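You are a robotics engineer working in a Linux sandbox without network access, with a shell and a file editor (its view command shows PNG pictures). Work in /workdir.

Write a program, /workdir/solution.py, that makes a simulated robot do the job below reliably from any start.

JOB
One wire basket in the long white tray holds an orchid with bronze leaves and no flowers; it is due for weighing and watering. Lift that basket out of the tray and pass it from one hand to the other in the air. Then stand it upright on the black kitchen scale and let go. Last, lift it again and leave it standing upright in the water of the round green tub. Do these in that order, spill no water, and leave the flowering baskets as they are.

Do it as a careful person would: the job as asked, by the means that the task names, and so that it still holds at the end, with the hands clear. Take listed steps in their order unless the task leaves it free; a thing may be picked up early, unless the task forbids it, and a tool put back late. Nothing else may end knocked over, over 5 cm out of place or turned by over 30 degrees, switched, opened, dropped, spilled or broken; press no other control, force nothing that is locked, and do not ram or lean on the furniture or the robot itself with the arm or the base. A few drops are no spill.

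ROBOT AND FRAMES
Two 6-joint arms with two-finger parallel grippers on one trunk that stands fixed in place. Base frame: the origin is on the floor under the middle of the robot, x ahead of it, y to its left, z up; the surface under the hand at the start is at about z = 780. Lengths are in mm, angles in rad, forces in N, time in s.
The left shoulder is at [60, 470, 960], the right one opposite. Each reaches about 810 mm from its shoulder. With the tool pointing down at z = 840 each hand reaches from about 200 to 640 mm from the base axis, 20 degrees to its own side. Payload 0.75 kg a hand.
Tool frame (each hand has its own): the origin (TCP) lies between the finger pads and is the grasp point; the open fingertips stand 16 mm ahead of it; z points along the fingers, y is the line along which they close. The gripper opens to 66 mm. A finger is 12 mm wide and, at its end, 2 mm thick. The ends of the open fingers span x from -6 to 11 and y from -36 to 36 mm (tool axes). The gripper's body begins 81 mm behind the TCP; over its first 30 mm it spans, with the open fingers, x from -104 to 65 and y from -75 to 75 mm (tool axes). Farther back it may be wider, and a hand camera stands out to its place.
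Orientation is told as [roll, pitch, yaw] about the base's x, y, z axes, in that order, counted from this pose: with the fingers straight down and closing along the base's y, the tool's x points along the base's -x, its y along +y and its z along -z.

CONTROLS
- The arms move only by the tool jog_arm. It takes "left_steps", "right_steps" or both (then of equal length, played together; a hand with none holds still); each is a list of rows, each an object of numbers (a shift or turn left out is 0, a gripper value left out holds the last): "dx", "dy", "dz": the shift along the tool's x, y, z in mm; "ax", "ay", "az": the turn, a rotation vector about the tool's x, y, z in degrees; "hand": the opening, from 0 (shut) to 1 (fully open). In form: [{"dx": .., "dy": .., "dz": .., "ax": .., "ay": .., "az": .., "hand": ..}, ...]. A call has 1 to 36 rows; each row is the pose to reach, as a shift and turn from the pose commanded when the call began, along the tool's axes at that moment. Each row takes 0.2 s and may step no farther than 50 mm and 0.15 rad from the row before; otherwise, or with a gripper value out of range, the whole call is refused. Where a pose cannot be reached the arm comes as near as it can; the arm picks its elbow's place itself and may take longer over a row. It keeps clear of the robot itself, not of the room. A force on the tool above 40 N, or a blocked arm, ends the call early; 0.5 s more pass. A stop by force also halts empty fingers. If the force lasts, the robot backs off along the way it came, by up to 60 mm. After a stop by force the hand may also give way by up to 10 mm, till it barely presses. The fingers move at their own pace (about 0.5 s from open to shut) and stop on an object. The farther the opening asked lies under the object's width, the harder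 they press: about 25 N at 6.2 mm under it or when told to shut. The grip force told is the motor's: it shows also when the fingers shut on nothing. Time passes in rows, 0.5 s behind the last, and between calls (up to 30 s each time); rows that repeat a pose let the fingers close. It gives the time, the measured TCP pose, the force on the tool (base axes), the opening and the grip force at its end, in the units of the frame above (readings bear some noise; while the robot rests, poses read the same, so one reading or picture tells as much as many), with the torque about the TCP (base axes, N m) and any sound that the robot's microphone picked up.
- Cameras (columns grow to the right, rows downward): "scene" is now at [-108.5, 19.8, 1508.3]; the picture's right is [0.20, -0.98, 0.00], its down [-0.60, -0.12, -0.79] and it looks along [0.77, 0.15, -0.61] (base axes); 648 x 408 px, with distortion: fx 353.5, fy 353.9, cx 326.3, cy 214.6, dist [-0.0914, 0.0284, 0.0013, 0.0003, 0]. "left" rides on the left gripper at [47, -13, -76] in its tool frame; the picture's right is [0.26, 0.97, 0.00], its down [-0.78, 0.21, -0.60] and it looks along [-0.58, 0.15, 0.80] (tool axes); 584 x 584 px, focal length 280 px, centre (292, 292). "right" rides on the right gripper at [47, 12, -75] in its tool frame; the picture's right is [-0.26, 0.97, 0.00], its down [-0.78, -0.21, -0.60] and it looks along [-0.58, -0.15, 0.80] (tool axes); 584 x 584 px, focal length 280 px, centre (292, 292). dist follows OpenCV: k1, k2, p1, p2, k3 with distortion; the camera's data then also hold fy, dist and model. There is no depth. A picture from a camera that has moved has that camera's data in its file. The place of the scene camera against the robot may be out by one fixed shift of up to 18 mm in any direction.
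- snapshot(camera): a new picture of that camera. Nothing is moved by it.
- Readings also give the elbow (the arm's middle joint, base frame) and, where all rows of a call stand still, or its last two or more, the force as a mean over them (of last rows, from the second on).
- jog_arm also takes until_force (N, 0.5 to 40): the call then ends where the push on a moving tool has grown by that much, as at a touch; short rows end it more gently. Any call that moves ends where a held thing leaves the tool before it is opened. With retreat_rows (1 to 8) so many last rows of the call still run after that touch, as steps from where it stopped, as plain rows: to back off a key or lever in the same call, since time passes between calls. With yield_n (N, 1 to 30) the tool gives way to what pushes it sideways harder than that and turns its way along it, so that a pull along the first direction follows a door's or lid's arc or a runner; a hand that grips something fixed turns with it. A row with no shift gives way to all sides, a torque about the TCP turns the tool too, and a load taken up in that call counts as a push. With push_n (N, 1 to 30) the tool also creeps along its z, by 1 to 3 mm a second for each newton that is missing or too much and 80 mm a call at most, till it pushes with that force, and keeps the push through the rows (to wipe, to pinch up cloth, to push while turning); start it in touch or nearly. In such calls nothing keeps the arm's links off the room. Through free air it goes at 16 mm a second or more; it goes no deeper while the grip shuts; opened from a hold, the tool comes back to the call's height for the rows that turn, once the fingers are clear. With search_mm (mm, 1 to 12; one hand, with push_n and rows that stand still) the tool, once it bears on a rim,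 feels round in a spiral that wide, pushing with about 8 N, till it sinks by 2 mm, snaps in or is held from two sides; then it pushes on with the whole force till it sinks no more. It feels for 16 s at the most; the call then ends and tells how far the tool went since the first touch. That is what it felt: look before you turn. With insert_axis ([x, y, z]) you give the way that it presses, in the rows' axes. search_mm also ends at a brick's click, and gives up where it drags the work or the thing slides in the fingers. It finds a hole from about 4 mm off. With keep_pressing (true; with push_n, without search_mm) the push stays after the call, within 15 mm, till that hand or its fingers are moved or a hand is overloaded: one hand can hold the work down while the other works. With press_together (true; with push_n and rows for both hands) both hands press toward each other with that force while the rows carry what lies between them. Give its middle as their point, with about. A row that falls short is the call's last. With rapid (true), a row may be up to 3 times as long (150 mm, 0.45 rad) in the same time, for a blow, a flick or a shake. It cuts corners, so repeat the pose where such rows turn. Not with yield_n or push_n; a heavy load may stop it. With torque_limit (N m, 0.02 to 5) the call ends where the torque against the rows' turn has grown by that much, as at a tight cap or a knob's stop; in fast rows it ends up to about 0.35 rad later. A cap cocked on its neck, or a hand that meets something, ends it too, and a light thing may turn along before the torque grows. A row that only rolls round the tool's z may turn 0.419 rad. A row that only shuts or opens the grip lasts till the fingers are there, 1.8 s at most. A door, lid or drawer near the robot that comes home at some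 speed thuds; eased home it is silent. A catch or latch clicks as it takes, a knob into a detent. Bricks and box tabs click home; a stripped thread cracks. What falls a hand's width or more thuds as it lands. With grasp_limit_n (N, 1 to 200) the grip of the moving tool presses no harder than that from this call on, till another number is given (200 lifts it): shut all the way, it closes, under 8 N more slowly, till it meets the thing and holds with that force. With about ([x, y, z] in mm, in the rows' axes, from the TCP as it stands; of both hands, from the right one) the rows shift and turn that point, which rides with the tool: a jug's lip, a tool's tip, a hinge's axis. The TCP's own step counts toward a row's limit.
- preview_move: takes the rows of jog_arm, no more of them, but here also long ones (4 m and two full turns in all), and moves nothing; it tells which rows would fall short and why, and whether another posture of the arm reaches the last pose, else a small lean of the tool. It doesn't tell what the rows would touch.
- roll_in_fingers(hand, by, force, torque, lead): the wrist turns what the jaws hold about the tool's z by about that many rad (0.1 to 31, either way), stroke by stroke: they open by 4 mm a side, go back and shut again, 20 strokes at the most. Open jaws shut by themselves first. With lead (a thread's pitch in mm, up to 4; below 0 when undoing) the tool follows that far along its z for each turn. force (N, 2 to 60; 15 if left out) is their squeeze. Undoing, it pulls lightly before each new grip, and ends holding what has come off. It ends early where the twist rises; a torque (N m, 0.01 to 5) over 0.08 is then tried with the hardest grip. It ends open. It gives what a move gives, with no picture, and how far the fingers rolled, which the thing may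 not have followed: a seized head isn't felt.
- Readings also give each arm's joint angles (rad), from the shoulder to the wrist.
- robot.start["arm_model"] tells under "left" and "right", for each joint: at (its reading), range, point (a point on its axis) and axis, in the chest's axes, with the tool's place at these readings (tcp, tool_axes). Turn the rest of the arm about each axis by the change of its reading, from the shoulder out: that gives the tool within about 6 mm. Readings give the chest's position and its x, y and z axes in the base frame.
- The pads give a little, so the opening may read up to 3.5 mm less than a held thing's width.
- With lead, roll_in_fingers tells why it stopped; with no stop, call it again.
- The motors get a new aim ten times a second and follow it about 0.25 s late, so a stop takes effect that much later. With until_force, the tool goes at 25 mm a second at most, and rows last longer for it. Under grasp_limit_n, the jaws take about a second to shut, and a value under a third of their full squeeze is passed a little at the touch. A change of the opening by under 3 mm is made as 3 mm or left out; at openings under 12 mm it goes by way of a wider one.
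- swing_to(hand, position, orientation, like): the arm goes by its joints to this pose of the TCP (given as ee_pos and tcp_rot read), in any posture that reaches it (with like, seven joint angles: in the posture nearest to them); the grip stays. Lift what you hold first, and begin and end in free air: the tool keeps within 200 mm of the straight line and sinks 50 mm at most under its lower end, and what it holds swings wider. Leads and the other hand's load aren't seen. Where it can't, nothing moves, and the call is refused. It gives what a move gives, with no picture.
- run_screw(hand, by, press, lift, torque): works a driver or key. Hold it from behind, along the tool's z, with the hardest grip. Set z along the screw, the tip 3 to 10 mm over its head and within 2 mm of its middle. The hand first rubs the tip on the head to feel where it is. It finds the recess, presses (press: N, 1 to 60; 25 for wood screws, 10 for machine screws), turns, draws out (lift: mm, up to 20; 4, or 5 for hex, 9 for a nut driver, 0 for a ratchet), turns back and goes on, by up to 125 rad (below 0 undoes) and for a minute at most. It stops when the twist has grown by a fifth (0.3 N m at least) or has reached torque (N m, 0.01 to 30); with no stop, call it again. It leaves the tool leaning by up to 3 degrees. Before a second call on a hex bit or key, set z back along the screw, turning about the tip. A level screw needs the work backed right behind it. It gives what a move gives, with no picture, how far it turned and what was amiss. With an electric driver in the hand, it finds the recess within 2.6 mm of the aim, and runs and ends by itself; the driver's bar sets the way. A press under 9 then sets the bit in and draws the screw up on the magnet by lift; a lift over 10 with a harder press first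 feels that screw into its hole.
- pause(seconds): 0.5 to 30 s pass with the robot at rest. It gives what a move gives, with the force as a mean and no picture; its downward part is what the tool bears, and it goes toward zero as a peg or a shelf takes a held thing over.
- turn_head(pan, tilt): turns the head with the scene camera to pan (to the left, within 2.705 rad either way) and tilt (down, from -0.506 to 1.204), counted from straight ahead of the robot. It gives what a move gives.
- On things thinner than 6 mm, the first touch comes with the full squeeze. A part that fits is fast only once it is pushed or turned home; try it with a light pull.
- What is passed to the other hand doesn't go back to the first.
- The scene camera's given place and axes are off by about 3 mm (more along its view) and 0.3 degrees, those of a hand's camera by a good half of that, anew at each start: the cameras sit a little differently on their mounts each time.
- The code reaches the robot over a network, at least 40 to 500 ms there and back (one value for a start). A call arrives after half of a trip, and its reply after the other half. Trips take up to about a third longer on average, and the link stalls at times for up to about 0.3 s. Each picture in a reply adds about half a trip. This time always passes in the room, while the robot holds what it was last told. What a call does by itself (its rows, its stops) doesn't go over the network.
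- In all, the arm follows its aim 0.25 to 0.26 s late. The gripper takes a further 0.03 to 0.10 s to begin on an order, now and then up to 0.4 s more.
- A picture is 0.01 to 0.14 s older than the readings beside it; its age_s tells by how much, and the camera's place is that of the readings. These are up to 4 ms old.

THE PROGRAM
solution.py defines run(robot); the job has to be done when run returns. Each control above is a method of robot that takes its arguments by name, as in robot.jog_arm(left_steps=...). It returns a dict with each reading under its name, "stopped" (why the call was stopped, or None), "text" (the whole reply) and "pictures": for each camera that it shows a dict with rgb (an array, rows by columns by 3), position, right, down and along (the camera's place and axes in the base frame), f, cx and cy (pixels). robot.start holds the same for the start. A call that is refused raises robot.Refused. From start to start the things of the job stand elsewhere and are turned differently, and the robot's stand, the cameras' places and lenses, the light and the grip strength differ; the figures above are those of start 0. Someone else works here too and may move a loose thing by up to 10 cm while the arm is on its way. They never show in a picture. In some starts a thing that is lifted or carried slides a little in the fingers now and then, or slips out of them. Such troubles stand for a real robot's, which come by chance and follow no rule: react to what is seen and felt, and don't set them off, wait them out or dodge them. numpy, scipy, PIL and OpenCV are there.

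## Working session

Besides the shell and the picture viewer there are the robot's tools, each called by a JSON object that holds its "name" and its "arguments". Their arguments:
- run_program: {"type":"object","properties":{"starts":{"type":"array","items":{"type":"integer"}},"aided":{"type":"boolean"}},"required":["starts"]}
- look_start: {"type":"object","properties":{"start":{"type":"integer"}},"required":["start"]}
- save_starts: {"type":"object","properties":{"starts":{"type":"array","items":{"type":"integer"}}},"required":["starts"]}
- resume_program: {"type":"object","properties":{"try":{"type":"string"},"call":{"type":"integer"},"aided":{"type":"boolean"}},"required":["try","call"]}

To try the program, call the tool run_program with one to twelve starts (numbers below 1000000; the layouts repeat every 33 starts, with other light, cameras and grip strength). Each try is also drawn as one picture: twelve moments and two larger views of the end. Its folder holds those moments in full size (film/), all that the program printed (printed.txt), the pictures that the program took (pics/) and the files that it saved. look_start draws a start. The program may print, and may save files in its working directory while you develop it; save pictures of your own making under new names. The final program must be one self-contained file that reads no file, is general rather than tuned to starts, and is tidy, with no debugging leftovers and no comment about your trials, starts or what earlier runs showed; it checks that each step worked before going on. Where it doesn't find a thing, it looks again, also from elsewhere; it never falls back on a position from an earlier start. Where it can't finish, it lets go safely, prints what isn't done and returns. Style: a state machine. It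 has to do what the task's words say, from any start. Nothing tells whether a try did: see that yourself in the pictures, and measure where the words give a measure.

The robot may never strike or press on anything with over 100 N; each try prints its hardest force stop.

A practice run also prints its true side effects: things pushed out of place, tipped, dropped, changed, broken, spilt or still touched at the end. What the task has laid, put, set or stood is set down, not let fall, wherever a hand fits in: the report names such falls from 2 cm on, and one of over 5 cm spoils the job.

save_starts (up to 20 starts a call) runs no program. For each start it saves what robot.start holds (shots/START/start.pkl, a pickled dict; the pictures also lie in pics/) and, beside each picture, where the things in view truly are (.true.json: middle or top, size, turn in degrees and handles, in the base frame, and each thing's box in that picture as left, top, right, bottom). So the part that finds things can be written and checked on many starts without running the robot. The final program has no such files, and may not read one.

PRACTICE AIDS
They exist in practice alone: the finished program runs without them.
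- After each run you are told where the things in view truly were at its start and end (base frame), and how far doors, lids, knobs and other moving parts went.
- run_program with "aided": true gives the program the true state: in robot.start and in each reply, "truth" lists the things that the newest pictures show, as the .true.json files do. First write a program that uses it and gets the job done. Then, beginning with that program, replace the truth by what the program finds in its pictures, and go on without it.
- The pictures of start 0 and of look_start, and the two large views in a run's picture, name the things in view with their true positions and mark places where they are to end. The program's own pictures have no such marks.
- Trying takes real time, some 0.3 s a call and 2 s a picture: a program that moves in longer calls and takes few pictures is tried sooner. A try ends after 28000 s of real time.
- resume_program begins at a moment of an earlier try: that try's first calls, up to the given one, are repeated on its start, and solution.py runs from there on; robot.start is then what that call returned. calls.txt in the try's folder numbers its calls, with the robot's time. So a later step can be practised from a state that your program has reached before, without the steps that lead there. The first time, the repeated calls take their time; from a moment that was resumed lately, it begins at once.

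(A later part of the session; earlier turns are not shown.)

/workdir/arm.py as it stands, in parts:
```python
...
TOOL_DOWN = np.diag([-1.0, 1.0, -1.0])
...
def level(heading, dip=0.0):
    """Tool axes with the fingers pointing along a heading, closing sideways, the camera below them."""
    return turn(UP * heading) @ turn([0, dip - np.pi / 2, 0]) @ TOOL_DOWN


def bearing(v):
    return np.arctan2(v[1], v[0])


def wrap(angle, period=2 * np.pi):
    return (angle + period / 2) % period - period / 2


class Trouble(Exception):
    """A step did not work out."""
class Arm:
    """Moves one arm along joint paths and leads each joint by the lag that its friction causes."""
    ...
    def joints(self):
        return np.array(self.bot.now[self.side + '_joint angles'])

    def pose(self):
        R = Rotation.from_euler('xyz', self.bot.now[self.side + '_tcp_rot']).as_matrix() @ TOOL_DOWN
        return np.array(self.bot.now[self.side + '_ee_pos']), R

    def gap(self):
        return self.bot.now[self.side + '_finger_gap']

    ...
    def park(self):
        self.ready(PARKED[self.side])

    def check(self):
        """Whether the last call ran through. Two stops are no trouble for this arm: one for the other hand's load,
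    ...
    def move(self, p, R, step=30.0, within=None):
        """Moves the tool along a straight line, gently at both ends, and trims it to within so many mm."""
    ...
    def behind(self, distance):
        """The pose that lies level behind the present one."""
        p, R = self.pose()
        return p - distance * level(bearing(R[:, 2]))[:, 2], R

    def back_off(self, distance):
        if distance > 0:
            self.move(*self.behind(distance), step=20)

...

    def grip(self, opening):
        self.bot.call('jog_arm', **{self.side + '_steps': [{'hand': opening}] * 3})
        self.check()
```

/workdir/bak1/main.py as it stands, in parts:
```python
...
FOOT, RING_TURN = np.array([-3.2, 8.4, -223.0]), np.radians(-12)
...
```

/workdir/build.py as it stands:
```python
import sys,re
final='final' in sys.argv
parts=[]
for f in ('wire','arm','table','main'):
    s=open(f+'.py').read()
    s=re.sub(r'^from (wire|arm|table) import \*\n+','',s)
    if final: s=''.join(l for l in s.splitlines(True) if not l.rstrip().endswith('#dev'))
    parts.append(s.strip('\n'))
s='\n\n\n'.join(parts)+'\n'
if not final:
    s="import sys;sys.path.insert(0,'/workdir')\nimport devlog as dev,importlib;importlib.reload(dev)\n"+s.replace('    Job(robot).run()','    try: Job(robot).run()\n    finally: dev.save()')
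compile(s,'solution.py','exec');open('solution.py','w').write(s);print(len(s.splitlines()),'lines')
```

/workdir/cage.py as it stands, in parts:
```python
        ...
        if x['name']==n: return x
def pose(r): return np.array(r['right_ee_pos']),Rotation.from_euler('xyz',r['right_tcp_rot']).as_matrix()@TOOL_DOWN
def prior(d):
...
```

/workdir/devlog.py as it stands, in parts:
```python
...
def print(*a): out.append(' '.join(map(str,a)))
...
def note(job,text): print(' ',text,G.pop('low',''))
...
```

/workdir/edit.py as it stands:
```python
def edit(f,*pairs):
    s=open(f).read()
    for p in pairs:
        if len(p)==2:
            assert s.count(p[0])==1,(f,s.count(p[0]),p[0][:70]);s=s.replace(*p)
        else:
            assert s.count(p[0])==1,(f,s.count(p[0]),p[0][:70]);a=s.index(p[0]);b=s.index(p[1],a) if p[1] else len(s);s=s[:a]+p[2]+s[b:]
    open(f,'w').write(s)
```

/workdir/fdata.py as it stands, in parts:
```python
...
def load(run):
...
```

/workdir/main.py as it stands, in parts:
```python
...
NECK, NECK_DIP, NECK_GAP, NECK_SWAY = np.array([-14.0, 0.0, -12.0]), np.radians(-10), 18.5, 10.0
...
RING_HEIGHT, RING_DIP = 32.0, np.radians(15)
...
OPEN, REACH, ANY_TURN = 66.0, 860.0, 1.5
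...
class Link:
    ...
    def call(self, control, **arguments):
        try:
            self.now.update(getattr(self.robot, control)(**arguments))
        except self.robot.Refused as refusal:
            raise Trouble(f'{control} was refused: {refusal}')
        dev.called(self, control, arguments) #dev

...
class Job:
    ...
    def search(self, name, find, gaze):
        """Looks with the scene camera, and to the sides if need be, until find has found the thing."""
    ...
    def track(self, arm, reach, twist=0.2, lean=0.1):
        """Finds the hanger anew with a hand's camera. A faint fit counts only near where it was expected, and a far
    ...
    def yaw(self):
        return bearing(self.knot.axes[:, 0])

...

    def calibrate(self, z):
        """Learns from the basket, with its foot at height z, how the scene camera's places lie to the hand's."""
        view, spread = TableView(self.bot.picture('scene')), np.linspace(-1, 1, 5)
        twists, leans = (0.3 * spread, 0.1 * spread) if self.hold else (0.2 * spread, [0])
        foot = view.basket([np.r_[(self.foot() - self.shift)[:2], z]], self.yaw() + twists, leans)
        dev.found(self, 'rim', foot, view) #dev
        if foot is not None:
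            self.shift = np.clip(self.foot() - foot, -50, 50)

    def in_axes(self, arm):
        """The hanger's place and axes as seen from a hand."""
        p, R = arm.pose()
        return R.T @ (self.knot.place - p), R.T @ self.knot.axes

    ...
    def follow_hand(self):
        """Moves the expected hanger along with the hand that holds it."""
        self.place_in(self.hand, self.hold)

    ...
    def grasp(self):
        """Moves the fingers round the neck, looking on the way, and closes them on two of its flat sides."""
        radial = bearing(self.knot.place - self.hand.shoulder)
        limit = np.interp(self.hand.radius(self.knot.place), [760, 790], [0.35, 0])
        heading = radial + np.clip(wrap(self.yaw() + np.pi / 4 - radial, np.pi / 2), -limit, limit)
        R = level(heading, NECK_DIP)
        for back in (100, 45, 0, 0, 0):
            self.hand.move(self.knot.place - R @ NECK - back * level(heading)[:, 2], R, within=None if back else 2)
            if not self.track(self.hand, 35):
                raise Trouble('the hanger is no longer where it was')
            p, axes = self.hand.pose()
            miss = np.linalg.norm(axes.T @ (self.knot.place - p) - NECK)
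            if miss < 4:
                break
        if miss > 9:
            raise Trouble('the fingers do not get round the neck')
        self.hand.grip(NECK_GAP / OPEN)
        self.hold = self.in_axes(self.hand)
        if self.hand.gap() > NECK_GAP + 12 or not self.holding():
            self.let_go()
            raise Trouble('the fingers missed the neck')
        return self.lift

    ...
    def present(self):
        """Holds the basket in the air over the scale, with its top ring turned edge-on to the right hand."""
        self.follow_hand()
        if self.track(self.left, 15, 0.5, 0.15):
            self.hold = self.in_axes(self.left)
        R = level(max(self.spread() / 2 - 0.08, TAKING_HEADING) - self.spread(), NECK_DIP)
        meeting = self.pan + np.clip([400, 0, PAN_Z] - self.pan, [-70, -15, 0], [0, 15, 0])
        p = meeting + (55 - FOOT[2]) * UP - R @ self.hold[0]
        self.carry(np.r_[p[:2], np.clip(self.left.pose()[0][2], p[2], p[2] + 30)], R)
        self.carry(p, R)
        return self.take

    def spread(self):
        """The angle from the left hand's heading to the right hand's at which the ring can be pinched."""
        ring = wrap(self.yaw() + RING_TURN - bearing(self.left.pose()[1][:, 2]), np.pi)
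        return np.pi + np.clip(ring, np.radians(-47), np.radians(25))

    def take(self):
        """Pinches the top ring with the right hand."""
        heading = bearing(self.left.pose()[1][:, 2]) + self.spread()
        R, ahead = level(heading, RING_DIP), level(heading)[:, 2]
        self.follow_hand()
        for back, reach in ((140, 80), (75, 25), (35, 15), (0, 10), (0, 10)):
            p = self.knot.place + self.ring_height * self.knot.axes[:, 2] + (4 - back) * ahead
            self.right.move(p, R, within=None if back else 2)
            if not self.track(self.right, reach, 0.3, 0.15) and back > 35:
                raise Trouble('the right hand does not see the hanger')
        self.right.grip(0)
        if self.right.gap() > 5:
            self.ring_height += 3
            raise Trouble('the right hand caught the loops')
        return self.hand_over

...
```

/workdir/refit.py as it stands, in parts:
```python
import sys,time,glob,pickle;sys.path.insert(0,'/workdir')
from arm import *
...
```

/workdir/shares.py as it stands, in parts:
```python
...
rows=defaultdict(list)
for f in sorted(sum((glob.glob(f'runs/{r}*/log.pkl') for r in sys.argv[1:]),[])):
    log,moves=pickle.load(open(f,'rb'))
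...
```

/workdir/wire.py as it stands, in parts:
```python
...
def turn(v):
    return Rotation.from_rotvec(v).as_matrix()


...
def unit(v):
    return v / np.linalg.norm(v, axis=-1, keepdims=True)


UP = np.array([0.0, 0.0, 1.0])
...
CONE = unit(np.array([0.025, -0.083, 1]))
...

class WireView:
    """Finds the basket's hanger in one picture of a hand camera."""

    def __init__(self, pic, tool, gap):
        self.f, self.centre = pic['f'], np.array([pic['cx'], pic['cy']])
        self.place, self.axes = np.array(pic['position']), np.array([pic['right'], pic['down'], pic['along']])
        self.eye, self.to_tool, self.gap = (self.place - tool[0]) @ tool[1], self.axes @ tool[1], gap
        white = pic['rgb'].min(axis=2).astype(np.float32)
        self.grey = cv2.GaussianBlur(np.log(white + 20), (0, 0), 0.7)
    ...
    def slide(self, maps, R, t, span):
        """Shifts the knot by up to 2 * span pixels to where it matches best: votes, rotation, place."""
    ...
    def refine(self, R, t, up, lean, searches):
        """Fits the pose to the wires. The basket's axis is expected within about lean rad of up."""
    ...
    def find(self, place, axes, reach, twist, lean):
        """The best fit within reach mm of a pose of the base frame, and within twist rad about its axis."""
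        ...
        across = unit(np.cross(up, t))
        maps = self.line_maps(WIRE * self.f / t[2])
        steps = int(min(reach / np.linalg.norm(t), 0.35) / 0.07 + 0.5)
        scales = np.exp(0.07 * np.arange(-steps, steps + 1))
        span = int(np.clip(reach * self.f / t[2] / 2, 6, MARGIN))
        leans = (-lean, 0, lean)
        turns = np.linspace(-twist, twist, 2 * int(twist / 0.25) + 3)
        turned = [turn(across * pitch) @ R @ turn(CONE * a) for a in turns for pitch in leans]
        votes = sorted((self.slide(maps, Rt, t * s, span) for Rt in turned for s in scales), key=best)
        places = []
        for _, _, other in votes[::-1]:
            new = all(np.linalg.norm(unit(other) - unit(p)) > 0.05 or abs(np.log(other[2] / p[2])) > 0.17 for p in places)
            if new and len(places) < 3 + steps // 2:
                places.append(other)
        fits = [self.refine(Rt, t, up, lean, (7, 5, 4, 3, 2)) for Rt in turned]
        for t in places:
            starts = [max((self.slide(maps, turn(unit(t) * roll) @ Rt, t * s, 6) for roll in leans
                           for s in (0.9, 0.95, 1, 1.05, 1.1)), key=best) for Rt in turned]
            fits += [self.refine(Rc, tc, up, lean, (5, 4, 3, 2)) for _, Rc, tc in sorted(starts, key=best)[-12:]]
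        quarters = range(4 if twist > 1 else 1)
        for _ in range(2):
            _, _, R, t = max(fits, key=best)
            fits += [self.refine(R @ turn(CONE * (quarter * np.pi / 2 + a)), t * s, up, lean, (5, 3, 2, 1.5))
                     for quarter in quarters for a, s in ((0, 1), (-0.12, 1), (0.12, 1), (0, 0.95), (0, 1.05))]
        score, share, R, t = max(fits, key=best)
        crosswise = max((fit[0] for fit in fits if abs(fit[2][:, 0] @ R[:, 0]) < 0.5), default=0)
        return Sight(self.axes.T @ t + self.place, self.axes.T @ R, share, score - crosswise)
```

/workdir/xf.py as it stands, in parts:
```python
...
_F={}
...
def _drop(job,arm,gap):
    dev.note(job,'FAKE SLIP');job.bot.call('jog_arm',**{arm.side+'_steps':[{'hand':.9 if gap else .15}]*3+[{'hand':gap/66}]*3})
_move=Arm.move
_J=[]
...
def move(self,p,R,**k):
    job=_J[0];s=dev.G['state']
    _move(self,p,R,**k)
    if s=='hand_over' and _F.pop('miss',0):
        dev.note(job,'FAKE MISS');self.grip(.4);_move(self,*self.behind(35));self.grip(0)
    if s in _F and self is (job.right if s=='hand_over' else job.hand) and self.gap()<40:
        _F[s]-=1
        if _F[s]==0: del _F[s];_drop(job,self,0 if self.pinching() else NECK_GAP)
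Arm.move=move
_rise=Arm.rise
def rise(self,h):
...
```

```bash
cd /workdir; python3 - <<'E'
from edit import edit
edit('wire.py',
("class WireView:",'''def leaders(fits, count):
    """The best fits that lie apart in direction or depth. A fit begins with its score and ends with its place."""
    kept = []
    for fit in sorted(fits, key=lambda fit: -fit[0]):
        t, others = fit[-1], [other[-1] for other in kept]
        if all(np.linalg.norm(unit(t) - unit(p)) > 0.05 or abs(t[2] - p[2]) > 0.17 * p[2] for p in others):
            kept.append(fit)
        if len(kept) == count:
            break
    return kept


class WireView:'''),
("        votes = sorted((self.slide(maps, Rt, t * s, span)","        fits = [self.refine(Rt","        votes = [self.slide(maps, Rt, t * s, span) for Rt in turned for s in scales]\n"),
("        for t in places:\n","        for _, _, t in leaders(votes, 3 + steps // 2):\n"),
('''            _, _, R, t = max(fits, key=best)
            fits += [self.refine(R @ turn(CONE * (quarter * np.pi / 2 + a)), t * s, up, lean, (5, 3, 2, 1.5))
                     for quarter in quarters for a, s in ((0, 1), (-0.12, 1), (0.12, 1), (0, 0.95), (0, 1.05))]
''','''            fits += [self.refine(R @ turn(CONE * (quarter * np.pi / 2 + a)), t * s, up, lean, (5, 3, 2, 1.5))
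                     for _, _, R, t in leaders(fits, 2 if steps > 2 else 1) for quarter in quarters
                     for a, s in ((0, 1), (-0.12, 1), (0.12, 1), (0, 0.95), (0, 1.05))]
'''))
E
sed -n '/def find/,$p' wire.py; python3 - <<'E'
import sys;sys.path.insert(0,'/workdir')
from table import *
import pickle
log,moves=pickle.load(open(f'/workdir/runs/023_start113/log.pkl','rb'));l=log[18];r=l['r']
R=Rotation.from_euler('xyz',r['right_tcp_rot']).as_matrix()@TOOL_DOWN
W=WireView(l['pic'],(np.array(r['right_ee_pos']),R),66);print(W.find(*l['prior'])[::2])
E
export OMP_NUM_THREADS=1 OPENBLAS_NUM_THREADS=1; time python3 capture.py wire; cat refit.py | head -30
```

```text
    def find(self, place, axes, reach, twist, lean):
        """The best fit within reach mm of a pose of the base frame, and within twist rad about its axis."""
        R, t = self.axes @ axes, self.axes @ (place - self.place)
        if t[2] < 30:
            return Sight(place, axes, 0.0, 0.0)
        up, best = R[:, 2], lambda fit: fit[0]
        across = unit(np.cross(up, t))
        maps = self.line_maps(WIRE * self.f / t[2])
        steps = int(min(reach / np.linalg.norm(t), 0.35) / 0.07 + 0.5)
        scales = np.exp(0.07 * np.arange(-steps, steps + 1))
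        span = int(np.clip(reach * self.f / t[2] / 2, 6, MARGIN))
        leans = (-lean, 0, lean)
        turns = np.linspace(-twist, twist, 2 * int(twist / 0.25) + 3)
        turned = [turn(across * pitch) @ R @ turn(CONE * a) for a in turns for pitch in leans]
        votes = [self.slide(maps, Rt, t * s, span) for Rt in turned for s in scales]
        fits = [self.refine(Rt, t, up, lean, (7, 5, 4, 3, 2)) for Rt in turned]
        for _, _, t in leaders(votes, 3 + steps // 2):
            starts = [max((self.slide(maps, turn(unit(t) * roll) @ Rt, t * s, 6) for roll in leans
                           for s in (0.9, 0.95, 1, 1.05, 1.1)), key=best) for Rt in turned]
            fits += [self.refine(Rc, tc, up, lean, (5, 4, 3, 2)) for _, Rc, tc in sorted(starts, key=best)[-12:]]
        quarters = range(4 if twist > 1 else 1)
        for _ in range(2):
            fits += [self.refine(R @ turn(CONE * (quarter * np.pi / 2 + a)), t * s, up, lean, (5, 3, 2, 1.5))
                     for _, _, R, t in leaders(fits, 2 if steps > 2 else 1) for quarter in quarters
                     for a, s in ((0, 1), (-0.12, 1), (0.12, 1), (0, 0.95), (0, 1.05))]
        score, share, R, t = max(fits, key=best)
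        crosswise = max((fit[0] for fit in fits if abs(fit[2][:, 0] @ R[:, 0]) < 0.5), default=0)
        return Sight(self.axes.T @ t + self.place, self.axes.T @ R, share, score - crosswise)
(array([ 400.24136324,   46.37372929, 1021.41380414]), np.float64(0.8364437160982413))
112 cases 2 bad; time 6.1 by angle {0: 0, 0.7: 0, -1.6: 2, 3.141592653589793: 0}
73/0.42 111/0.46
import sys,time,glob,pickle;sys.path.insert(0,'/workdir')
from arm import *
np.set_printoptions(precision=1,suppress=True,linewidth=170)
def tool(l):
    side=l['cam'];return (np.array(l['r'][side+'_ee_pos']),Rotation.from_euler('xyz',l['r'][side+'_tcp_rot']).as_matrix()@TOOL_DOWN),l['r'][side+'_finger_gap']
def draw(l,S,tag=''):
    pic=l['pic'];im=pic['rgb'][:,:,::-1].copy();V=WireView(pic,*tool(l))
    R,t=V.axes@S.axes,V.axes@(S.place-V.place);u,n,e,seen=V.match(R,t,.7);u=V.outline(R,t)[0]
    for (x,y),ee,s in zip(u,e,seen): cv2.circle(im,(int(x+.5),int(y+.5)),1,(255,0,0) if not s else (0,0,255) if ee<.4 else (0,200,0),-1)
    im=im[::-1,::-1].copy();cv2.putText(im,tag+' %.2f'%S.share,(5,20),0,.6,(0,255,255),2);return im
def rep(i,l,S):
    (p,R),g=tool(l);print(i,l['tag'],'%.2f %.1f'%(S.share,S.lead),S.place,R.T@(S.place-p),np.degrees(bearing(S.axes[:,0])).round(),S.axes[:2,2]*57.3,(R.T@S.axes[:,2])[1:]*57.3)
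if __name__=='__main__':
    log,moves=pickle.load(open('runs/008_start18/log.pkl','rb'));ims=[]
    S=Sight(*log[2]['fit']);was=tool(log[2])[0]
    for i in (3,5,7):
        l=log[i];(p,R),g=tool(l);M=R@was[1].T
        S=WireView(l['pic'],(p,R),g).find(p+M@(S.place-was[0]),M@S.axes,12,.3,.15);was=(p,R);rep(i,l,S);ims.append(draw(l,S))
    cv2.imwrite('v/a.png',np.hstack(ims))
real	2m53.730s
user	5m37.706s
sys	0m4.415s
```

```bash
cd /workdir; cat > regress.py <<'E'
import sys,glob,pickle
from multiprocessing import Pool
from arm import *
import wire_a
cv2.setNumThreads(1)
def cases():
    for f in sorted(sum((glob.glob(f'runs/{r}*/log.pkl') for r in sys.argv[1:]),[])):
        log,_=pickle.load(open(f,'rb'))
        for i,l in enumerate(log):
            if 'fit' in l and l['fit'][2]>.35 and l['tag'] not in('hand_over','recover'): yield f[5:-8]+':%d'%i,l
def one(c):
    n,l=c;r=l['r'];s=l['cam'];R=Rotation.from_euler('xyz',r[s+'_tcp_rot']).as_matrix()@TOOL_DOWN;g=r[s+'_finger_gap']
    V=WireView(l['pic'],(np.array(r[s+'_ee_pos']),R),g);S=V.find(*l['prior']);o=l['fit']
    d=np.linalg.norm(S.place-o[0]) if g>44 else np.linalg.norm(np.cross(unit(S.place-V.place),o[0]-V.place))
    return n,l['tag'],d,np.degrees(wrap(bearing(S.axes[:,0])-bearing(o[1][:,0]),np.pi)),o[2],S.share
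if __name__=='__main__':
    res=Pool(2).map(one,list(cases()));print(len(res),'median d %.2f'%np.median([r[2] for r in res]))
    for r in res:
        if r[2]>3 or abs(r[3])>8: print('%s %s d%.0f yaw%.0f %.2f>%.2f'%r)
E
export OMP_NUM_THREADS=1 OPENBLAS_NUM_THREADS=1; time python3 regress.py 021 023 019_start3[5-9]
```

```text
283 median d 0.00
019_start37:17 weigh d24 yaw-4 0.36>0.47
019_start37:22 weigh d22 yaw6 0.36>0.44
019_start37:25 weigh d21 yaw-3 0.43>0.43
019_start37:27 weigh d11 yaw-7 0.43>0.37
019_start39:10 take d6 yaw-11 0.59>0.56
021_start43:27 approach d3 yaw0 0.86>0.87
021_start46:3 approach d92 yaw27 0.52>0.84
021_start46:4 approach d63 yaw-52 0.53>0.75
021_start46:13 present d4 yaw8 0.44>0.49
021_start48:3 approach d139 yaw-25 0.46>0.53
023_start111:10 present d3 yaw1 0.51>0.57
023_start113:18 approach d82 yaw-1 0.63>0.84
023_start114:12 take d7 yaw-5 0.51>0.44
023_start116:9 present d5 yaw-29 0.41>0.51
real	3m34.497s
user	6m51.184s
sys	0m9.743s
```

```bash
cd /workdir; grep -h -E "^ \[(6|9|10|11)\]" runs/023_start116/dev.txt | cut -c1-175;  grep -h -E "^ \[(12|13)\]" runs/023_start114/dev.txt | cut -c1-175; python3 - <<'E'
import glob,re,numpy as np
w=lambda a:(a+90)%180-90
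for d in sorted(glob.glob('runs/019*')+glob.glob('runs/02*')+glob.glob('runs/018*')):
    st='';o=[]
    for l in open(d+'/dev.txt'):
        if l.startswith('=='): st=l.split()[1]
        m=re.search(r'\] (\w) (ok|NO) (\S+) .* yaw (-?\d+) up.*head (-?\d+) gap.*yaw (-?\d+) tilt',l)
        if m and st in('present','take'):
            o.append((st,w(int(m[4])-int(m[6])),w(int(m[6])-12-int(m[5])),m[3]))
    p=[x for x in o if x[0]=='present'];t=[x for x in o if x[0]=='take']
    if p and t: print(d[5:].replace('start',''),'present err',p[0][1],p[0][3],'ring vs right heading',t[-1][2],end=' ; ')
E
```

```text
 [6] L ok 0.73 30 [ 728.9  252.8 1007.1] d2 tool [-15.1  -0.7 -11. ] yaw -103 up [1.7 0.4] head -38 gap 66.0  TRUE [ 728.  245. 1007.] yaw -104 tilt 0 foot 784
 [9] L ok 0.41 9 [ 564.8  182.5 1112.1] d8 tool [ -7.2  -3.7 -12.1] yaw -157 up [-0.5  1.3] head -97 gap 20.8  TRUE [ 564.  173. 1117.] yaw 210 tilt 3 foot 890
 [10] R ok 0.62 25 [ 403.   -12.2 1083.5] d19 tool [ -4.   -8.8 123.8] yaw -107 up [ 1.1 -3.1] head 80 gap 66.0  TRUE [ 398.   -3. 1082.] yaw -106 tilt 1 foot 858
 [11] R ok 0.52 18 [ 402.4   -9.  1082.1] d4 tool [12.5  0.9 83.4] yaw -110 up [ 1.4 -3.1] head 80 gap 66.0  TRUE [ 398.   -4. 1081.] yaw -106 tilt 1 foot 857
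 [12] R ok 0.51 13 [ 400.4  -16.5 1059.6] d4 tool [19.3  2.1 39.8] yaw -106 up [6.6 0.4] head 80 gap 66.1  TRUE [ 402.  -17. 1069.] yaw -102 tilt 7 foot 838
 [13] R ok 0.50 11 [ 401.2  -16.9 1059.6] d1 tool [31.7  1.7  3.4] yaw -100 up [3.9 1. ] head 80 gap 66.1  TRUE [ 402.  -17. 1069.] yaw -102 tilt 7 foot 837
018_19 present err -15 0.44 ring vs right heading 16 ; 018_41 present err 0 0.49 ring vs right heading -25 ; 018_51 present err 12 0.49 ring vs right heading 5 ; 018_52 present err -18 0.57 ring vs right heading 20 ; 019_33 present err -9 0.63 ring vs right heading 13 ; 019_34 present err 5 0.58 ring vs right heading -10 ; 019_35 present err 5 0.51 ring vs right heading 7 ; 019_36 present err 3 0.51 ring vs right heading -14 ; 019_37 present err -5 0.48 ring vs right heading -10 ; 019_38 present err 2 0.67 ring vs right heading 10 ; 019_39 present err -2 0.71 ring vs right heading -10 ; 019_40 present err 3 0.55 ring vs right heading 5 ; 020_42 present err -2 0.67 ring vs right heading -10 ; 020_44 present err 2 0.61 ring vs right heading -20 ; 020_45 present err -8 0.47 ring vs right heading -4 ; 021_43 present err -2 0.50 ring vs right heading -9 ; 021_46 present err 3 0.44 ring vs right heading 6 ; 021_47 present err -5 0.44 ring vs right heading -8 ; 021_48 present err 0 0.58 ring vs right heading -12 ; 023_101 present err 4 0.52 ring vs right heading 8 ; 023_111 present err -5 0.51 ring vs right heading -10 ; 023_113 present err -16 0.51 ring vs right heading -8 ; 023_114 present err -4 0.58 ring vs right heading -14 ; 023_115 present err 3 0.70 ring vs right heading 0 ; 023_116 present err -7 0.41 ring vs right heading -18 ; 
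```

```bash
cd /workdir; python3 - <<'E'
import glob,re,numpy as np
w=lambda a:(a+45)%90-45
rows=[]
for d in sorted(glob.glob('runs/019*')+glob.glob('runs/02*')+glob.glob('runs/018*')+glob.glob('runs/015*')):
    st='';g=None
    for l in open(d+'/dev.txt'):
        if l.startswith('=='): st=l.split()[1]
        m=re.search(r'\] (\w) (ok|NO) (\S+) .* yaw (-?\d+) up.*head (-?\d+) gap (\S+) .*yaw (-?\d+) tilt',l)
        if m and st=='grasp' and m[1]=='L': g=w(int(m[4])-int(m[5])-45)
        if m and st=='present':
            t=w(int(m[7])-int(m[5])-45);rows.append((g,t,t+w(int(m[4])-int(m[7])),float(m[6])));break
rows.sort();print('grasp/true/seen/gap:',' '.join('%d/%d/%d/%.0f'%r for r in rows))
a=np.array(rows)
for n,e in (('seen',a[:,2]),('grasp',a[:,0]),('zero',0*a[:,0]),('.4grasp',.4*a[:,0]),('mix',.2*a[:,0]+.5*a[:,2])): print(n,np.std(e-a[:,1]).round(1),np.mean(e-a[:,1]).round(1),np.abs(e-a[:,1]).max())
E
```

```text
grasp/true/seen/gap: -23/-8/-5/20 -22/-6/-3/20 -21/-13/-13/21 -20/-9/-10/20 -20/-8/-15/21 -15/-11/-29/21 -15/-3/0/19 -14/-7/-22/20 -9/-11/-9/21 -2/-3/-7/20 -1/-5/-2/19 -1/-3/-5/20 -1/-1/-5/19 -1/-1/-1/20 -1/4/2/20 -1/5/-3/20 0/-4/-9/20 0/-3/9/19 0/-2/2/19 0/-1/1/19 0/0/-16/20 0/0/5/20 0/2/-3/20 0/4/-1/20 1/-4/1/19 1/-3/9/19 2/2/0/20 3/-2/1/20 3/3/1/20 10/6/11/21 12/3/1/20 16/5/-4/20
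seen 6.8 -1.4 18.0
grasp 6.6 -1.4 16.0
zero 5.0 2.3 13.0
.4grasp 3.0 0.8 7.4
mix 3.9 -0.3 8.0
```

```bash
cd /workdir; python3 - <<'E'
from edit import edit
edit('main.py',
("        self.hand.grip(NECK_GAP / OPEN)\n        self.hold = self.in_axes(self.hand)\n",
"""        self.hand.grip(NECK_GAP / OPEN)
        askew = wrap(self.yaw() + np.pi / 4 - heading, np.pi / 2)  # the fingers turn most of this out
        self.knot = self.knot._replace(axes=turn(-0.6 * askew * UP) @ self.knot.axes)
        self.hold = self.in_axes(self.hand)
"""),
("        if self.track(self.left, 15, 0.5, 0.15):\n            self.hold = self.in_axes(self.left)\n",
 "        if self.track(self.left, 15, 0.2, 0.15):\n            self.hold = self.in_axes(self.left)[0], self.hold[1]\n"),
("        ring = wrap(self.yaw() + RING_TURN - bearing(self.left.pose()[1][:, 2]), np.pi)\n",
 "        R = self.left.pose()[1]\n        ring = wrap(bearing(R @ self.hold[1][:, 0]) + RING_TURN - bearing(R[:, 2]), np.pi)\n"),
)
E
sed -n '/def prepare/,$p' main.py | sed -n '/def present/,$p'
```

```text
    def present(self):
        """Holds the basket in the air over the scale, with its top ring turned edge-on to the right hand."""
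        self.follow_hand()
        if self.track(self.left, 15, 0.2, 0.15):
            self.hold = self.in_axes(self.left)[0], self.hold[1]
        R = level(max(self.spread() / 2 - 0.08, TAKING_HEADING) - self.spread(), NECK_DIP)
        meeting = self.pan + np.clip([400, 0, PAN_Z] - self.pan, [-70, -15, 0], [0, 15, 0])
        p = meeting + (55 - FOOT[2]) * UP - R @ self.hold[0]
        self.carry(np.r_[p[:2], np.clip(self.left.pose()[0][2], p[2], p[2] + 30)], R)
        self.carry(p, R)
        return self.take

    def spread(self):
        """The angle from the left hand's heading to the right hand's at which the ring can be pinched."""
        R = self.left.pose()[1]
        ring = wrap(bearing(R @ self.hold[1][:, 0]) + RING_TURN - bearing(R[:, 2]), np.pi)
        return np.pi + np.clip(ring, np.radians(-47), np.radians(25))

    def take(self):
        """Pinches the top ring with the right hand."""
        heading = bearing(self.left.pose()[1][:, 2]) + self.spread()
        R, ahead = level(heading, RING_DIP), level(heading)[:, 2]
        self.follow_hand()
        for back, reach in ((140, 80), (75, 25), (35, 15), (0, 10), (0, 10)):
            p = self.knot.place + self.ring_height * self.knot.axes[:, 2] + (4 - back) * ahead
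            self.right.move(p, R, within=None if back else 2)
            if not self.track(self.right, reach, 0.3, 0.15) and back > 35:
                raise Trouble('the right hand does not see the hanger')
        self.right.grip(0)
        if self.right.gap() > 5:
            self.ring_height += 3
            raise Trouble('the right hand caught the loops')
        return self.hand_over

    def hand_over(self):
        """Opens the left hand once the right one feels the ring. From then on the basket is the right hand's."""
        R = self.right.pose()[1]
        yaw = self.yaw() + wrap(bearing(R[:, 2]) - self.yaw() - RING_TURN, np.pi)
        pinch = self.in_axes(self.right)[0] * [1, 0, 1], R.T @ turn(yaw * UP)
        if not self.right.feels():
            raise Trouble('the right hand missed the ring')
        self.hold = None
        self.left.grip(1)
        if not self.holds(self.right, pinch):
            raise Trouble('the ring slipped out as the left hand opened')
        self.hand, self.hold, self.done = self.right, pinch, PASSED
        self.way_out = [self.left.behind(110), (self.left.shoulder + [340, -110, 160], level(np.radians(-40)))]
        return self.withdraw

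    def withdraw(self):
        """Takes the left hand out of the way."""
        while self.way_out:
            self.left.move(*self.way_out[0], step=25)
            del self.way_out[0]
        return self.weigh

    def weigh(self):
        """Stands the basket on the scale and leaves it alone for a moment."""
        if not self.holding():
            raise Trouble('the basket slipped out')
        self.calibrate(self.foot()[2])
        self.hover(self.pan, self.find_pan)
        self.set_down(PAN_Z)
        self.bot.call('pause', seconds=2)
        self.find_pan()
        self.calibrate(PAN_Z)
        if np.abs(self.foot() - self.shift - self.pan)[:2].max() > 38:
            raise Trouble('the basket is not on the middle of the scale')
        self.done = WEIGHED
        return self.grasp

    def soak(self):
        """Stands the basket in the tub."""
        self.hover(self.tub, self.find_tub)
        self.set_down(FLOOR_Z)
        return self.finish

    def finish(self):
        """Takes the hand clear and checks that the basket is in the tub."""
        self.right.back_off(30)
        p, R = self.right.pose()
        self.right.move(p + 130 * UP, level(bearing(R[:, 2])))
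        self.find_tub()
        self.calibrate(FLOOR_Z)
        dev.note(self, f'off the middle {self.foot() - self.shift - self.tub}') #dev
        if np.linalg.norm((self.foot() - self.shift - self.tub)[:2]) > 55:
            raise Trouble('the basket is not in the tub')
        self.done = SOAKING
        print('The basket has been passed, weighed and stands in the tub.')

    def recover(self):
        """Goes on with the basket if it is still held; else draws back and looks for it below."""
        if self.tub is None:
            return self.prepare
        if self.knot is None:
            return self.locate
        if self.hand is self.left and np.linalg.norm(self.right.pose()[0] - self.left.pose()[0]) < 120:
            self.right.grip(1)
            self.right.back_off(130)
        if self.way_out:
            return self.withdraw
        if self.hold:
            if self.holding():
                return self.lift
            self.follow_hand()
        self.hand.grip(1)
        self.hold = None
        self.hand.back_off(max(0, 150 - np.linalg.norm((self.knot.place - self.hand.pose()[0])[:2])))
        self.expect(self.grounded(self.foot()))
        return self.locate

    def give_up(self):
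        """Sets a held basket down, frees the hands and tells what is left."""
        try:
            if self.hold:
                self.follow_hand()
                self.hand.lower(self.foot()[2] - TABLE_Z + 20)
                self.let_go()
        except Trouble as trouble:
            print(f'letting go: {trouble}')
        print('Not done: ' + '; '.join(STEPS[self.done:]) + '.')


def run(robot):
    Job(robot).run()
```

```bash
cd /workdir; python3 - <<'E'
from edit import edit
edit('arm.py',
("    def grip(self, opening):",None,'''    def grip(self, opening):
        """Sets the fingers, and once more if the call ends early because a load has left a hand."""
        for _ in range(2):
            self.bot.call('jog_arm', **{self.side + '_steps': [{'hand': opening}] * 3})
            if 'left the tool' not in (self.bot.now['stopped'] or ''):
                return self.check()
            self.aim = self.joints()
'''))
edit('main.py',
("    def spread(self):","    def take(self):",""),
("    def calibrate(self, z):",'''    def spread(self):
        """The angle from the left hand's heading to the right hand's at which the ring can be pinched."""
        R = self.left.pose()[1]
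        ring = wrap(bearing(R @ self.hold[1][:, 0]) + RING_TURN - bearing(R[:, 2]), np.pi)
        return np.pi + np.clip(ring, np.radians(-47), np.radians(25))

    def before_ring(self, heading, back):
        """The right hand's pose that lies so far short of the ring hold."""
        p = self.knot.place + self.ring_height * self.knot.axes[:, 2] + (4 - back) * level(heading)[:, 2]
        return p, level(heading, RING_DIP)

    def calibrate(self, z):'''),
("        R, ahead = level(heading, RING_DIP)","        self.right.grip(0)",'''        self.follow_hand()
        for aside in (0, -0.3):
            self.right.move(*self.before_ring(heading + aside, 140))
            if self.track(self.right, 80, 0.3, 0.15):
                break
        else:
            raise Trouble('the right hand does not see the hanger')
        for back, reach in ((75, 25), (35, 15), (0, 10), (0, 10)):
            self.right.move(*self.before_ring(heading, back), within=None if back else 2)
            if not self.track(self.right, reach, 0.3, 0.15) and back > 35:
                raise Trouble('the right hand loses sight of the hanger')
'''),
("        self.hold = None\n        self.left.grip(1)\n","        self.hold = None\n        with suppress(Trouble):\n            self.left.grip(1)\n"),
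('''way."""
        while self.way_out:''','''way."""
        if self.left.gap() < OPEN - 3:
            self.left.grip(1)
        while self.way_out:'''),
("np.linalg.norm(self.right.pose()[0] - self.left.pose()[0]) < 120:\n            self.right.grip(1)\n            self.right.back_off(130)\n",
 "np.linalg.norm(self.right.pose()[0] - self.left.pose()[0]) < 200:\n            self.right.grip(1)\n            self.right.back_off(110)\n            self.right.park()\n"),
)
edit('xf.py',("    if s=='hand_over' and _F.pop('miss',0):","    if s in _F and self is",""),
("_rise=Arm.rise","""_grip=Arm.grip
def grip(self,o):
    job=_J[0]
    if dev.G['state']=='hand_over' and _F.pop('early',0):
        dev.note(job,'FAKE EARLY');job.bot.call('jog_arm',left_steps=[{'hand':1}]*6,right_steps=[{'hand':.15}]*3+[{'hand':0}]*3)
    _grip(self,o)
    if dev.G['state']=='hand_over' and _F.pop('late',0): _drop(job,job.right,0)
    if dev.G['state']=='take' and _F.pop('miss',0):
        dev.note(job,'FAKE MISS');_grip(self,.4);_move(self,*self.behind(35));_grip(self,0)
Arm.grip=grip
_rise=Arm.rise"""))
E
python3 build.py; cat xf.py >> solution.py
cat > faults.txt <<'E'
{'early':1}
{'late':1}
{'miss':1,'weigh':1}
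{'early':1,'weigh':2}
E
```

```text
1082 lines
```

{"name": "run_program", "arguments": {"starts": [102,104,106,108], "aided": true}}

```text
start 102: the program ran to its end; ended at 361 s after 175 calls; force stops 3, the hardest at 40 N; side effects: none; picture: runs/024_start102/film.png
truly, at the start (base frame, mm): bronze wing basket middle [784.0, 321.0, 914.0], turned -144.0 degrees; kitchen scale pan top [428.0, 20.0, 798.0], turned -90.0 degrees; soak tub top [530.0, -200.0, 784.0], turned -90.0 degrees; kitchen scale tare button middle [324.0, -35.0, 799.0], slid to -0.0 (shut 0.0, open 2.0); kitchen scale middle [410.0, 20.0, 789.0], turned -90.0 degrees; soaking tub middle [530.0, -200.0, 831.0], turned -90.0 degrees; feed meter middle [580.0, 86.0, 788.0], turned -90.0 degrees; long orchid leaf middle [707.0, -294.0, 927.0], turned to -0.0 degrees (shut -60.0, open 70.0); long orchid leaf middle [739.0, -261.0, 938.0], turned to 0.0 degrees (shut -60.0, open 70.0)
truly, at the end (base frame, mm): bronze wing basket middle [541.0, -203.0, 913.0], turned -135.0 degrees; kitchen scale pan top [428.0, 20.0, 798.0], turned -90.0 degrees; bronze wing label middle [533.0, -206.0, 927.0], turned to -5.9 degrees (shut -35.0, open 50.0); long orchid leaf middle [707.0, -294.0, 927.0], turned to -0.0 degrees (shut -60.0, open 70.0); soaking tub middle [530.0, -200.0, 831.0], turned -90.0 degrees; bronze wing orchid middle [539.0, -205.0, 848.0], turned -133.0 degrees; long orchid leaf middle [739.0, -261.0, 938.0], turned to 0.0 degrees (shut -60.0, open 70.0); long orchid leaf middle [758.0, -280.0, 945.0], turned to 0.0 degrees (shut -60.0, open 70.0); long orchid leaf middle [797.0, -189.0, 1049.0], turned to -0.0 degrees (shut -60.0, open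 70.0); long orchid leaf middle [776.0, -289.0, 943.0], turned to 0.1 degrees (shut -60.0, open 70.0); long orchid leaf middle [775.0, -246.0, 938.0], turned to 0.0 degrees (shut -60.0, open 70.0); spiral notebook middle [430.0, -496.0, 787.0], turned -90.0 degrees; long orchid leaf middle [829.0, -200.0, 1000.0], turned to 0.0 degrees (shut -60.0, open 70.0); long orchid leaf middle [833.0, -179.0, 1003.0], turned to 0.0 degrees (shut -60.0, open 70.0); long orchid leaf middle [866.0, -237.0, 1083.0], turned to -0.0 degrees (shut -60.0, open 70.0); long orchid leaf middle [861.0, -417.0, 1027.0], turned to -0.0 degrees (shut -60.0, open 70.0)
truly, parts that move: kitchen scale tare button slides from 0 (shut) to 2 (open) mm: -0 at the start, -0 to -0 on the way, -0 at the end; long orchid leaf turns from -60 (shut) to 70 (open) degrees: -0 at the start, -0 to -0 on the way, -0 at the end; long orchid leaf turns from -60 (shut) to 70 (open) degrees: 0 at the start, 0 to 0 on the way, 0 at the end; long orchid leaf turns from -60 (shut) to 70 (open) degrees: 0 at the start, 0 to 0 on the way, 0 at the end; long orchid leaf turns from -60 (shut) to 70 (open) degrees: -0 at the start, -0 to -0 on the way, -0 at the end; long orchid leaf turns from -60 (shut) to 70 (open) degrees: 0.1 at the start, 0.1 to 0.1 on the way, 0.1 at the end; long orchid leaf turns from -60 (shut) to 70 (open) degrees: 0 at the start, 0 to 0 on the way, 0 at the end; plant mister trigger turns from 0 (shut) to 20 (open) degrees: -0 at the start, -0 to -0 on the way, -0 at the end
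FAULTS {'early': 1}
hand_over: the ring slipped out as the left hand opened
The basket has been passed, weighed and stands in the tub.

start 104: the program ran to its end; ended at 260 s after 152 calls; force stops 0; side effects: none; picture: runs/024_start104/film.png
truly, at the start (base frame, mm): bronze wing basket middle [749.0, 348.0, 914.0], turned -176.0 degrees; kitchen scale pan top [378.0, 70.0, 798.0], turned -90.0 degrees; soak tub top [480.0, -150.0, 784.0], turned -90.0 degrees; soaking tub middle [480.0, -150.0, 831.0], turned -90.0 degrees; kitchen scale tare button middle [274.0, 15.0, 799.0], slid to -0.0 (shut 0.0, open 2.0); kitchen scale middle [360.0, 70.0, 789.0], turned -90.0 degrees; long orchid leaf middle [657.0, -244.0, 927.0], turned to -0.0 degrees (shut -60.0, open 70.0); feed meter middle [530.0, 136.0, 788.0], turned -90.0 degrees; long orchid leaf middle [689.0, -211.0, 938.0], turned to 0.0 degrees (shut -60.0, open 70.0); long orchid leaf middle [708.0, -230.0, 945.0], turned to 0.0 degrees (shut -60.0, open 70.0); long orchid leaf middle [747.0, -139.0, 1049.0], turned to -0.0 degrees (shut -60.0, open 70.0); long orchid leaf middle [725.0, -196.0, 938.0], turned to 0.0 degrees (shut -60.0, open 70.0); long orchid leaf middle [726.0, -239.0, 943.0], turned to 0.1 degrees (shut -60.0, open 70.0); spiral notebook middle [380.0, -446.0, 787.0], turned -90.0 degrees; lava stone middle [668.0, 717.0, 829.0], turned -105.0 degrees; lava stone middle [670.0, 690.0, 829.0], turned 85.0 degrees
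truly, at the end (base frame, mm): bronze wing basket middle [482.0, -144.0, 913.0], turned 38.0 degrees; kitchen scale pan top [378.0, 70.0, 798.0], turned -90.0 degrees; bronze wing label middle [492.0, -144.0, 927.0], turned to -7.7 degrees (shut -35.0, open 50.0); long orchid leaf middle [657.0, -244.0, 927.0], turned to -0.0 degrees (shut -60.0, open 70.0); soaking tub middle [480.0, -150.0, 831.0], turned -90.0 degrees; bronze wing orchid middle [479.0, -146.0, 854.0], turned 38.0 degrees; long orchid leaf middle [689.0, -211.0, 938.0], turned to 0.0 degrees (shut -60.0, open 70.0); long orchid leaf middle [708.0, -230.0, 945.0], turned to 0.0 degrees (shut -60.0, open 70.0); long orchid leaf middle [747.0, -139.0, 1049.0], turned to -0.0 degrees (shut -60.0, open 70.0); long orchid leaf middle [726.0, -239.0, 943.0], turned to 0.1 degrees (shut -60.0, open 70.0); long orchid leaf middle [725.0, -196.0, 938.0], turned to 0.0 degrees (shut -60.0, open 70.0); long orchid leaf middle [779.0, -150.0, 1000.0], turned to 0.0 degrees (shut -60.0, open 70.0); spiral notebook middle [380.0, -446.0, 787.0], turned -90.0 degrees; long orchid leaf middle [783.0, -129.0, 1003.0], turned to 0.0 degrees (shut -60.0, open 70.0); long orchid leaf middle [816.0, -187.0, 1083.0], turned to -0.0 degrees (shut -60.0, open 70.0); feed meter middle [530.0, 136.0, 788.0], turned -90.0 degrees
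truly, parts that move: kitchen scale tare button slides from 0 (shut) to 2 (open) mm: -0 at the start, -0 to -0 on the way, -0 at the end; long orchid leaf turns from -60 (shut) to 70 (open) degrees: -0 at the start, -0 to -0 on the way, -0 at the end; long orchid leaf turns from -60 (shut) to 70 (open) degrees: 0 at the start, 0 to 0 on the way, 0 at the end; long orchid leaf turns from -60 (shut) to 70 (open) degrees: 0 at the start, 0 to 0 on the way, 0 at the end; long orchid leaf turns from -60 (shut) to 70 (open) degrees: -0 at the start, -0 to -0 on the way, -0 at the end; long orchid leaf turns from -60 (shut) to 70 (open) degrees: 0 at the start, 0 to 0 on the way, 0 at the end; long orchid leaf turns from -60 (shut) to 70 (open) degrees: 0.1 at the start, 0.1 to 0.1 on the way, 0.1 at the end; plant mister trigger turns from 0 (shut) to 20 (open) degrees: -0 at the start, -0 to -0 on the way, -0 at the end
FAULTS {'early': 1, 'weigh': 2}
hand_over: the ring slipped out as the left hand opened
The basket has been passed, weighed and stands in the tub.

start 106: the program ran to its end; ended at 325 s after 151 calls; force stops 0; side effects: none; picture: runs/024_start106/film.png
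truly, at the start (base frame, mm): bronze wing basket middle [677.0, 227.0, 914.0], turned 124.0 degrees; kitchen scale pan top [378.0, 20.0, 798.0], turned -90.0 degrees; soak tub top [480.0, -200.0, 784.0], turned -90.0 degrees; kitchen scale tare button middle [274.0, -35.0, 799.0], slid to -0.0 (shut 0.0, open 2.0); soaking tub middle [480.0, -200.0, 831.0], turned -90.0 degrees; kitchen scale middle [360.0, 20.0, 789.0], turned -90.0 degrees; long orchid leaf middle [657.0, -294.0, 927.0], turned to -0.0 degrees (shut -60.0, open 70.0); long orchid leaf middle [689.0, -261.0, 938.0], turned to 0.0 degrees (shut -60.0, open 70.0); feed meter middle [530.0, 86.0, 788.0], turned -90.0 degrees; lava stone middle [668.0, 667.0, 829.0], turned -105.0 degrees; lava stone middle [670.0, 640.0, 829.0], turned 85.0 degrees; lava stone middle [665.0, 614.0, 827.0], turned -79.0 degrees; long orchid leaf middle [708.0, -280.0, 945.0], turned to 0.0 degrees (shut -60.0, open 70.0); rose skirt label middle [710.0, 621.0, 930.0], turned to -0.0 degrees (shut -35.0, open 50.0); spiral notebook middle [380.0, -496.0, 787.0], turned -90.0 degrees; long orchid leaf middle [725.0, -246.0, 938.0], turned to 0.0 degrees (shut -60.0, open 70.0)
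truly, at the end (base frame, mm): bronze wing basket middle [475.0, -197.0, 913.0], turned 46.0 degrees; kitchen scale pan top [378.0, 20.0, 798.0], turned -90.0 degrees; soak tub top [480.0, -200.0, 784.0], turned -90.0 degrees; bronze wing label middle [483.0, -193.0, 927.0], turned to -5.5 degrees (shut -35.0, open 50.0); long orchid leaf middle [657.0, -294.0, 927.0], turned to -0.0 degrees (shut -60.0, open 70.0); soaking tub middle [480.0, -200.0, 831.0], turned -90.0 degrees; bronze wing orchid middle [477.0, -196.0, 851.0], turned 46.0 degrees; long orchid leaf middle [689.0, -261.0, 938.0], turned to 0.0 degrees (shut -60.0, open 70.0); long orchid leaf middle [708.0, -280.0, 945.0], turned to 0.0 degrees (shut -60.0, open 70.0); long orchid leaf middle [747.0, -189.0, 1049.0], turned to -0.0 degrees (shut -60.0, open 70.0); long orchid leaf middle [726.0, -289.0, 943.0], turned to 0.1 degrees (shut -60.0, open 70.0); long orchid leaf middle [725.0, -246.0, 938.0], turned to 0.0 degrees (shut -60.0, open 70.0); long orchid leaf middle [779.0, -200.0, 1000.0], turned to 0.0 degrees (shut -60.0, open 70.0); long orchid leaf middle [783.0, -179.0, 1003.0], turned to 0.0 degrees (shut -60.0, open 70.0); spiral notebook middle [380.0, -496.0, 787.0], turned -90.0 degrees; long orchid leaf middle [816.0, -237.0, 1083.0], turned to -0.0 degrees (shut -60.0, open 70.0)
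truly, parts that move: kitchen scale tare button slides from 0 (shut) to 2 (open) mm: -0 at the start, -0 to -0 on the way, -0 at the end; long orchid leaf turns from -60 (shut) to 70 (open) degrees: -0 at the start, -0 to -0 on the way, -0 at the end; long orchid leaf turns from -60 (shut) to 70 (open) degrees: 0 at the start, 0 to 0 on the way, 0 at the end; long orchid leaf turns from -60 (shut) to 70 (open) degrees: 0 at the start, 0 to 0 on the way, 0 at the end; rose skirt label turns from -35 (shut) to 50 (open) degrees: -0 at the start, -0 to -0 on the way, -0 at the end; long orchid leaf turns from -60 (shut) to 70 (open) degrees: 0 at the start, 0 to 0 on the way, 0 at the end; long orchid leaf turns from -60 (shut) to 70 (open) degrees: -0 at the start, -0 to -0 on the way, -0 at the end; long orchid leaf turns from -60 (shut) to 70 (open) degrees: 0.1 at the start, 0.1 to 0.1 on the way, 0.1 at the end
FAULTS {'late': 1}
hand_over: the ring slipped out as the left hand opened
The basket has been passed, weighed and stands in the tub.

start 108: the program ran to its end; ended at 247 s after 154 calls; force stops 0; side effects: none; picture: runs/024_start108/film.png
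truly, at the start (base frame, mm): bronze wing basket middle [670.0, 284.0, 914.0], turned -75.0 degrees; kitchen scale pan top [378.0, 20.0, 798.0], turned -90.0 degrees; soak tub top [480.0, -200.0, 784.0], turned -90.0 degrees; kitchen scale tare button middle [274.0, -35.0, 799.0], slid to -0.0 (shut 0.0, open 2.0); soaking tub middle [480.0, -200.0, 831.0], turned -90.0 degrees; kitchen scale middle [360.0, 20.0, 789.0], turned -90.0 degrees; feed meter middle [530.0, 86.0, 788.0], turned -90.0 degrees; long orchid leaf middle [657.0, -294.0, 927.0], turned to -0.0 degrees (shut -60.0, open 70.0); long orchid leaf middle [689.0, -261.0, 938.0], turned to 0.0 degrees (shut -60.0, open 70.0); lava stone middle [668.0, 667.0, 829.0], turned -105.0 degrees; long orchid leaf middle [708.0, -280.0, 945.0], turned to 0.0 degrees (shut -60.0, open 70.0); long orchid leaf middle [747.0, -189.0, 1049.0], turned to -0.0 degrees (shut -60.0, open 70.0); lava stone middle [670.0, 640.0, 829.0], turned 85.0 degrees; long orchid leaf middle [725.0, -246.0, 938.0], turned to 0.0 degrees (shut -60.0, open 70.0); lava stone middle [665.0, 614.0, 827.0], turned -79.0 degrees; rose skirt label middle [710.0, 621.0, 930.0], turned to -0.0 degrees (shut -35.0, open 50.0)
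truly, at the end (base frame, mm): bronze wing basket middle [494.0, -202.0, 913.0], turned -140.0 degrees; kitchen scale pan top [378.0, 20.0, 798.0], turned -90.0 degrees; soak tub top [480.0, -200.0, 784.0], turned -90.0 degrees; bronze wing label middle [486.0, -206.0, 927.0], turned to -5.0 degrees (shut -35.0, open 50.0); long orchid leaf middle [657.0, -294.0, 927.0], turned to -0.0 degrees (shut -60.0, open 70.0); soaking tub middle [480.0, -200.0, 831.0], turned -90.0 degrees; bronze wing orchid middle [492.0, -205.0, 848.0], turned -141.0 degrees; long orchid leaf middle [689.0, -261.0, 938.0], turned to 0.0 degrees (shut -60.0, open 70.0); long orchid leaf middle [708.0, -280.0, 945.0], turned to 0.0 degrees (shut -60.0, open 70.0); long orchid leaf middle [747.0, -189.0, 1049.0], turned to -0.0 degrees (shut -60.0, open 70.0); long orchid leaf middle [726.0, -289.0, 943.0], turned to 0.1 degrees (shut -60.0, open 70.0); long orchid leaf middle [725.0, -246.0, 938.0], turned to 0.0 degrees (shut -60.0, open 70.0); spiral notebook middle [380.0, -496.0, 787.0], turned -90.0 degrees; long orchid leaf middle [779.0, -200.0, 1000.0], turned to 0.0 degrees (shut -60.0, open 70.0); long orchid leaf middle [783.0, -179.0, 1003.0], turned to 0.0 degrees (shut -60.0, open 70.0); long orchid leaf middle [816.0, -237.0, 1083.0], turned to -0.0 degrees (shut -60.0, open 70.0)
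truly, parts that move: kitchen scale tare button slides from 0 (shut) to 2 (open) mm: -0 at the start, -0 to -0 on the way, -0 at the end; long orchid leaf turns from -60 (shut) to 70 (open) degrees: -0 at the start, -0 to -0 on the way, -0 at the end; long orchid leaf turns from -60 (shut) to 70 (open) degrees: 0 at the start, 0 to 0 on the way, 0 at the end; long orchid leaf turns from -60 (shut) to 70 (open) degrees: 0 at the start, 0 to 0 on the way, 0 at the end; long orchid leaf turns from -60 (shut) to 70 (open) degrees: -0 at the start, -0 to -0 on the way, -0 at the end; long orchid leaf turns from -60 (shut) to 70 (open) degrees: 0 at the start, 0 to 0 on the way, 0 at the end; rose skirt label turns from -35 (shut) to 50 (open) degrees: -0 at the start, -0 to -0 on the way, -0 at the end; long orchid leaf turns from -60 (shut) to 70 (open) degrees: 0.1 at the start, 0.1 to 0.1 on the way, 0.1 at the end
FAULTS {'miss': 1, 'weigh': 1}
hand_over: the right hand missed the ring
weigh: the basket slipped out
The basket has been passed, weighed and stands in the tub.
```

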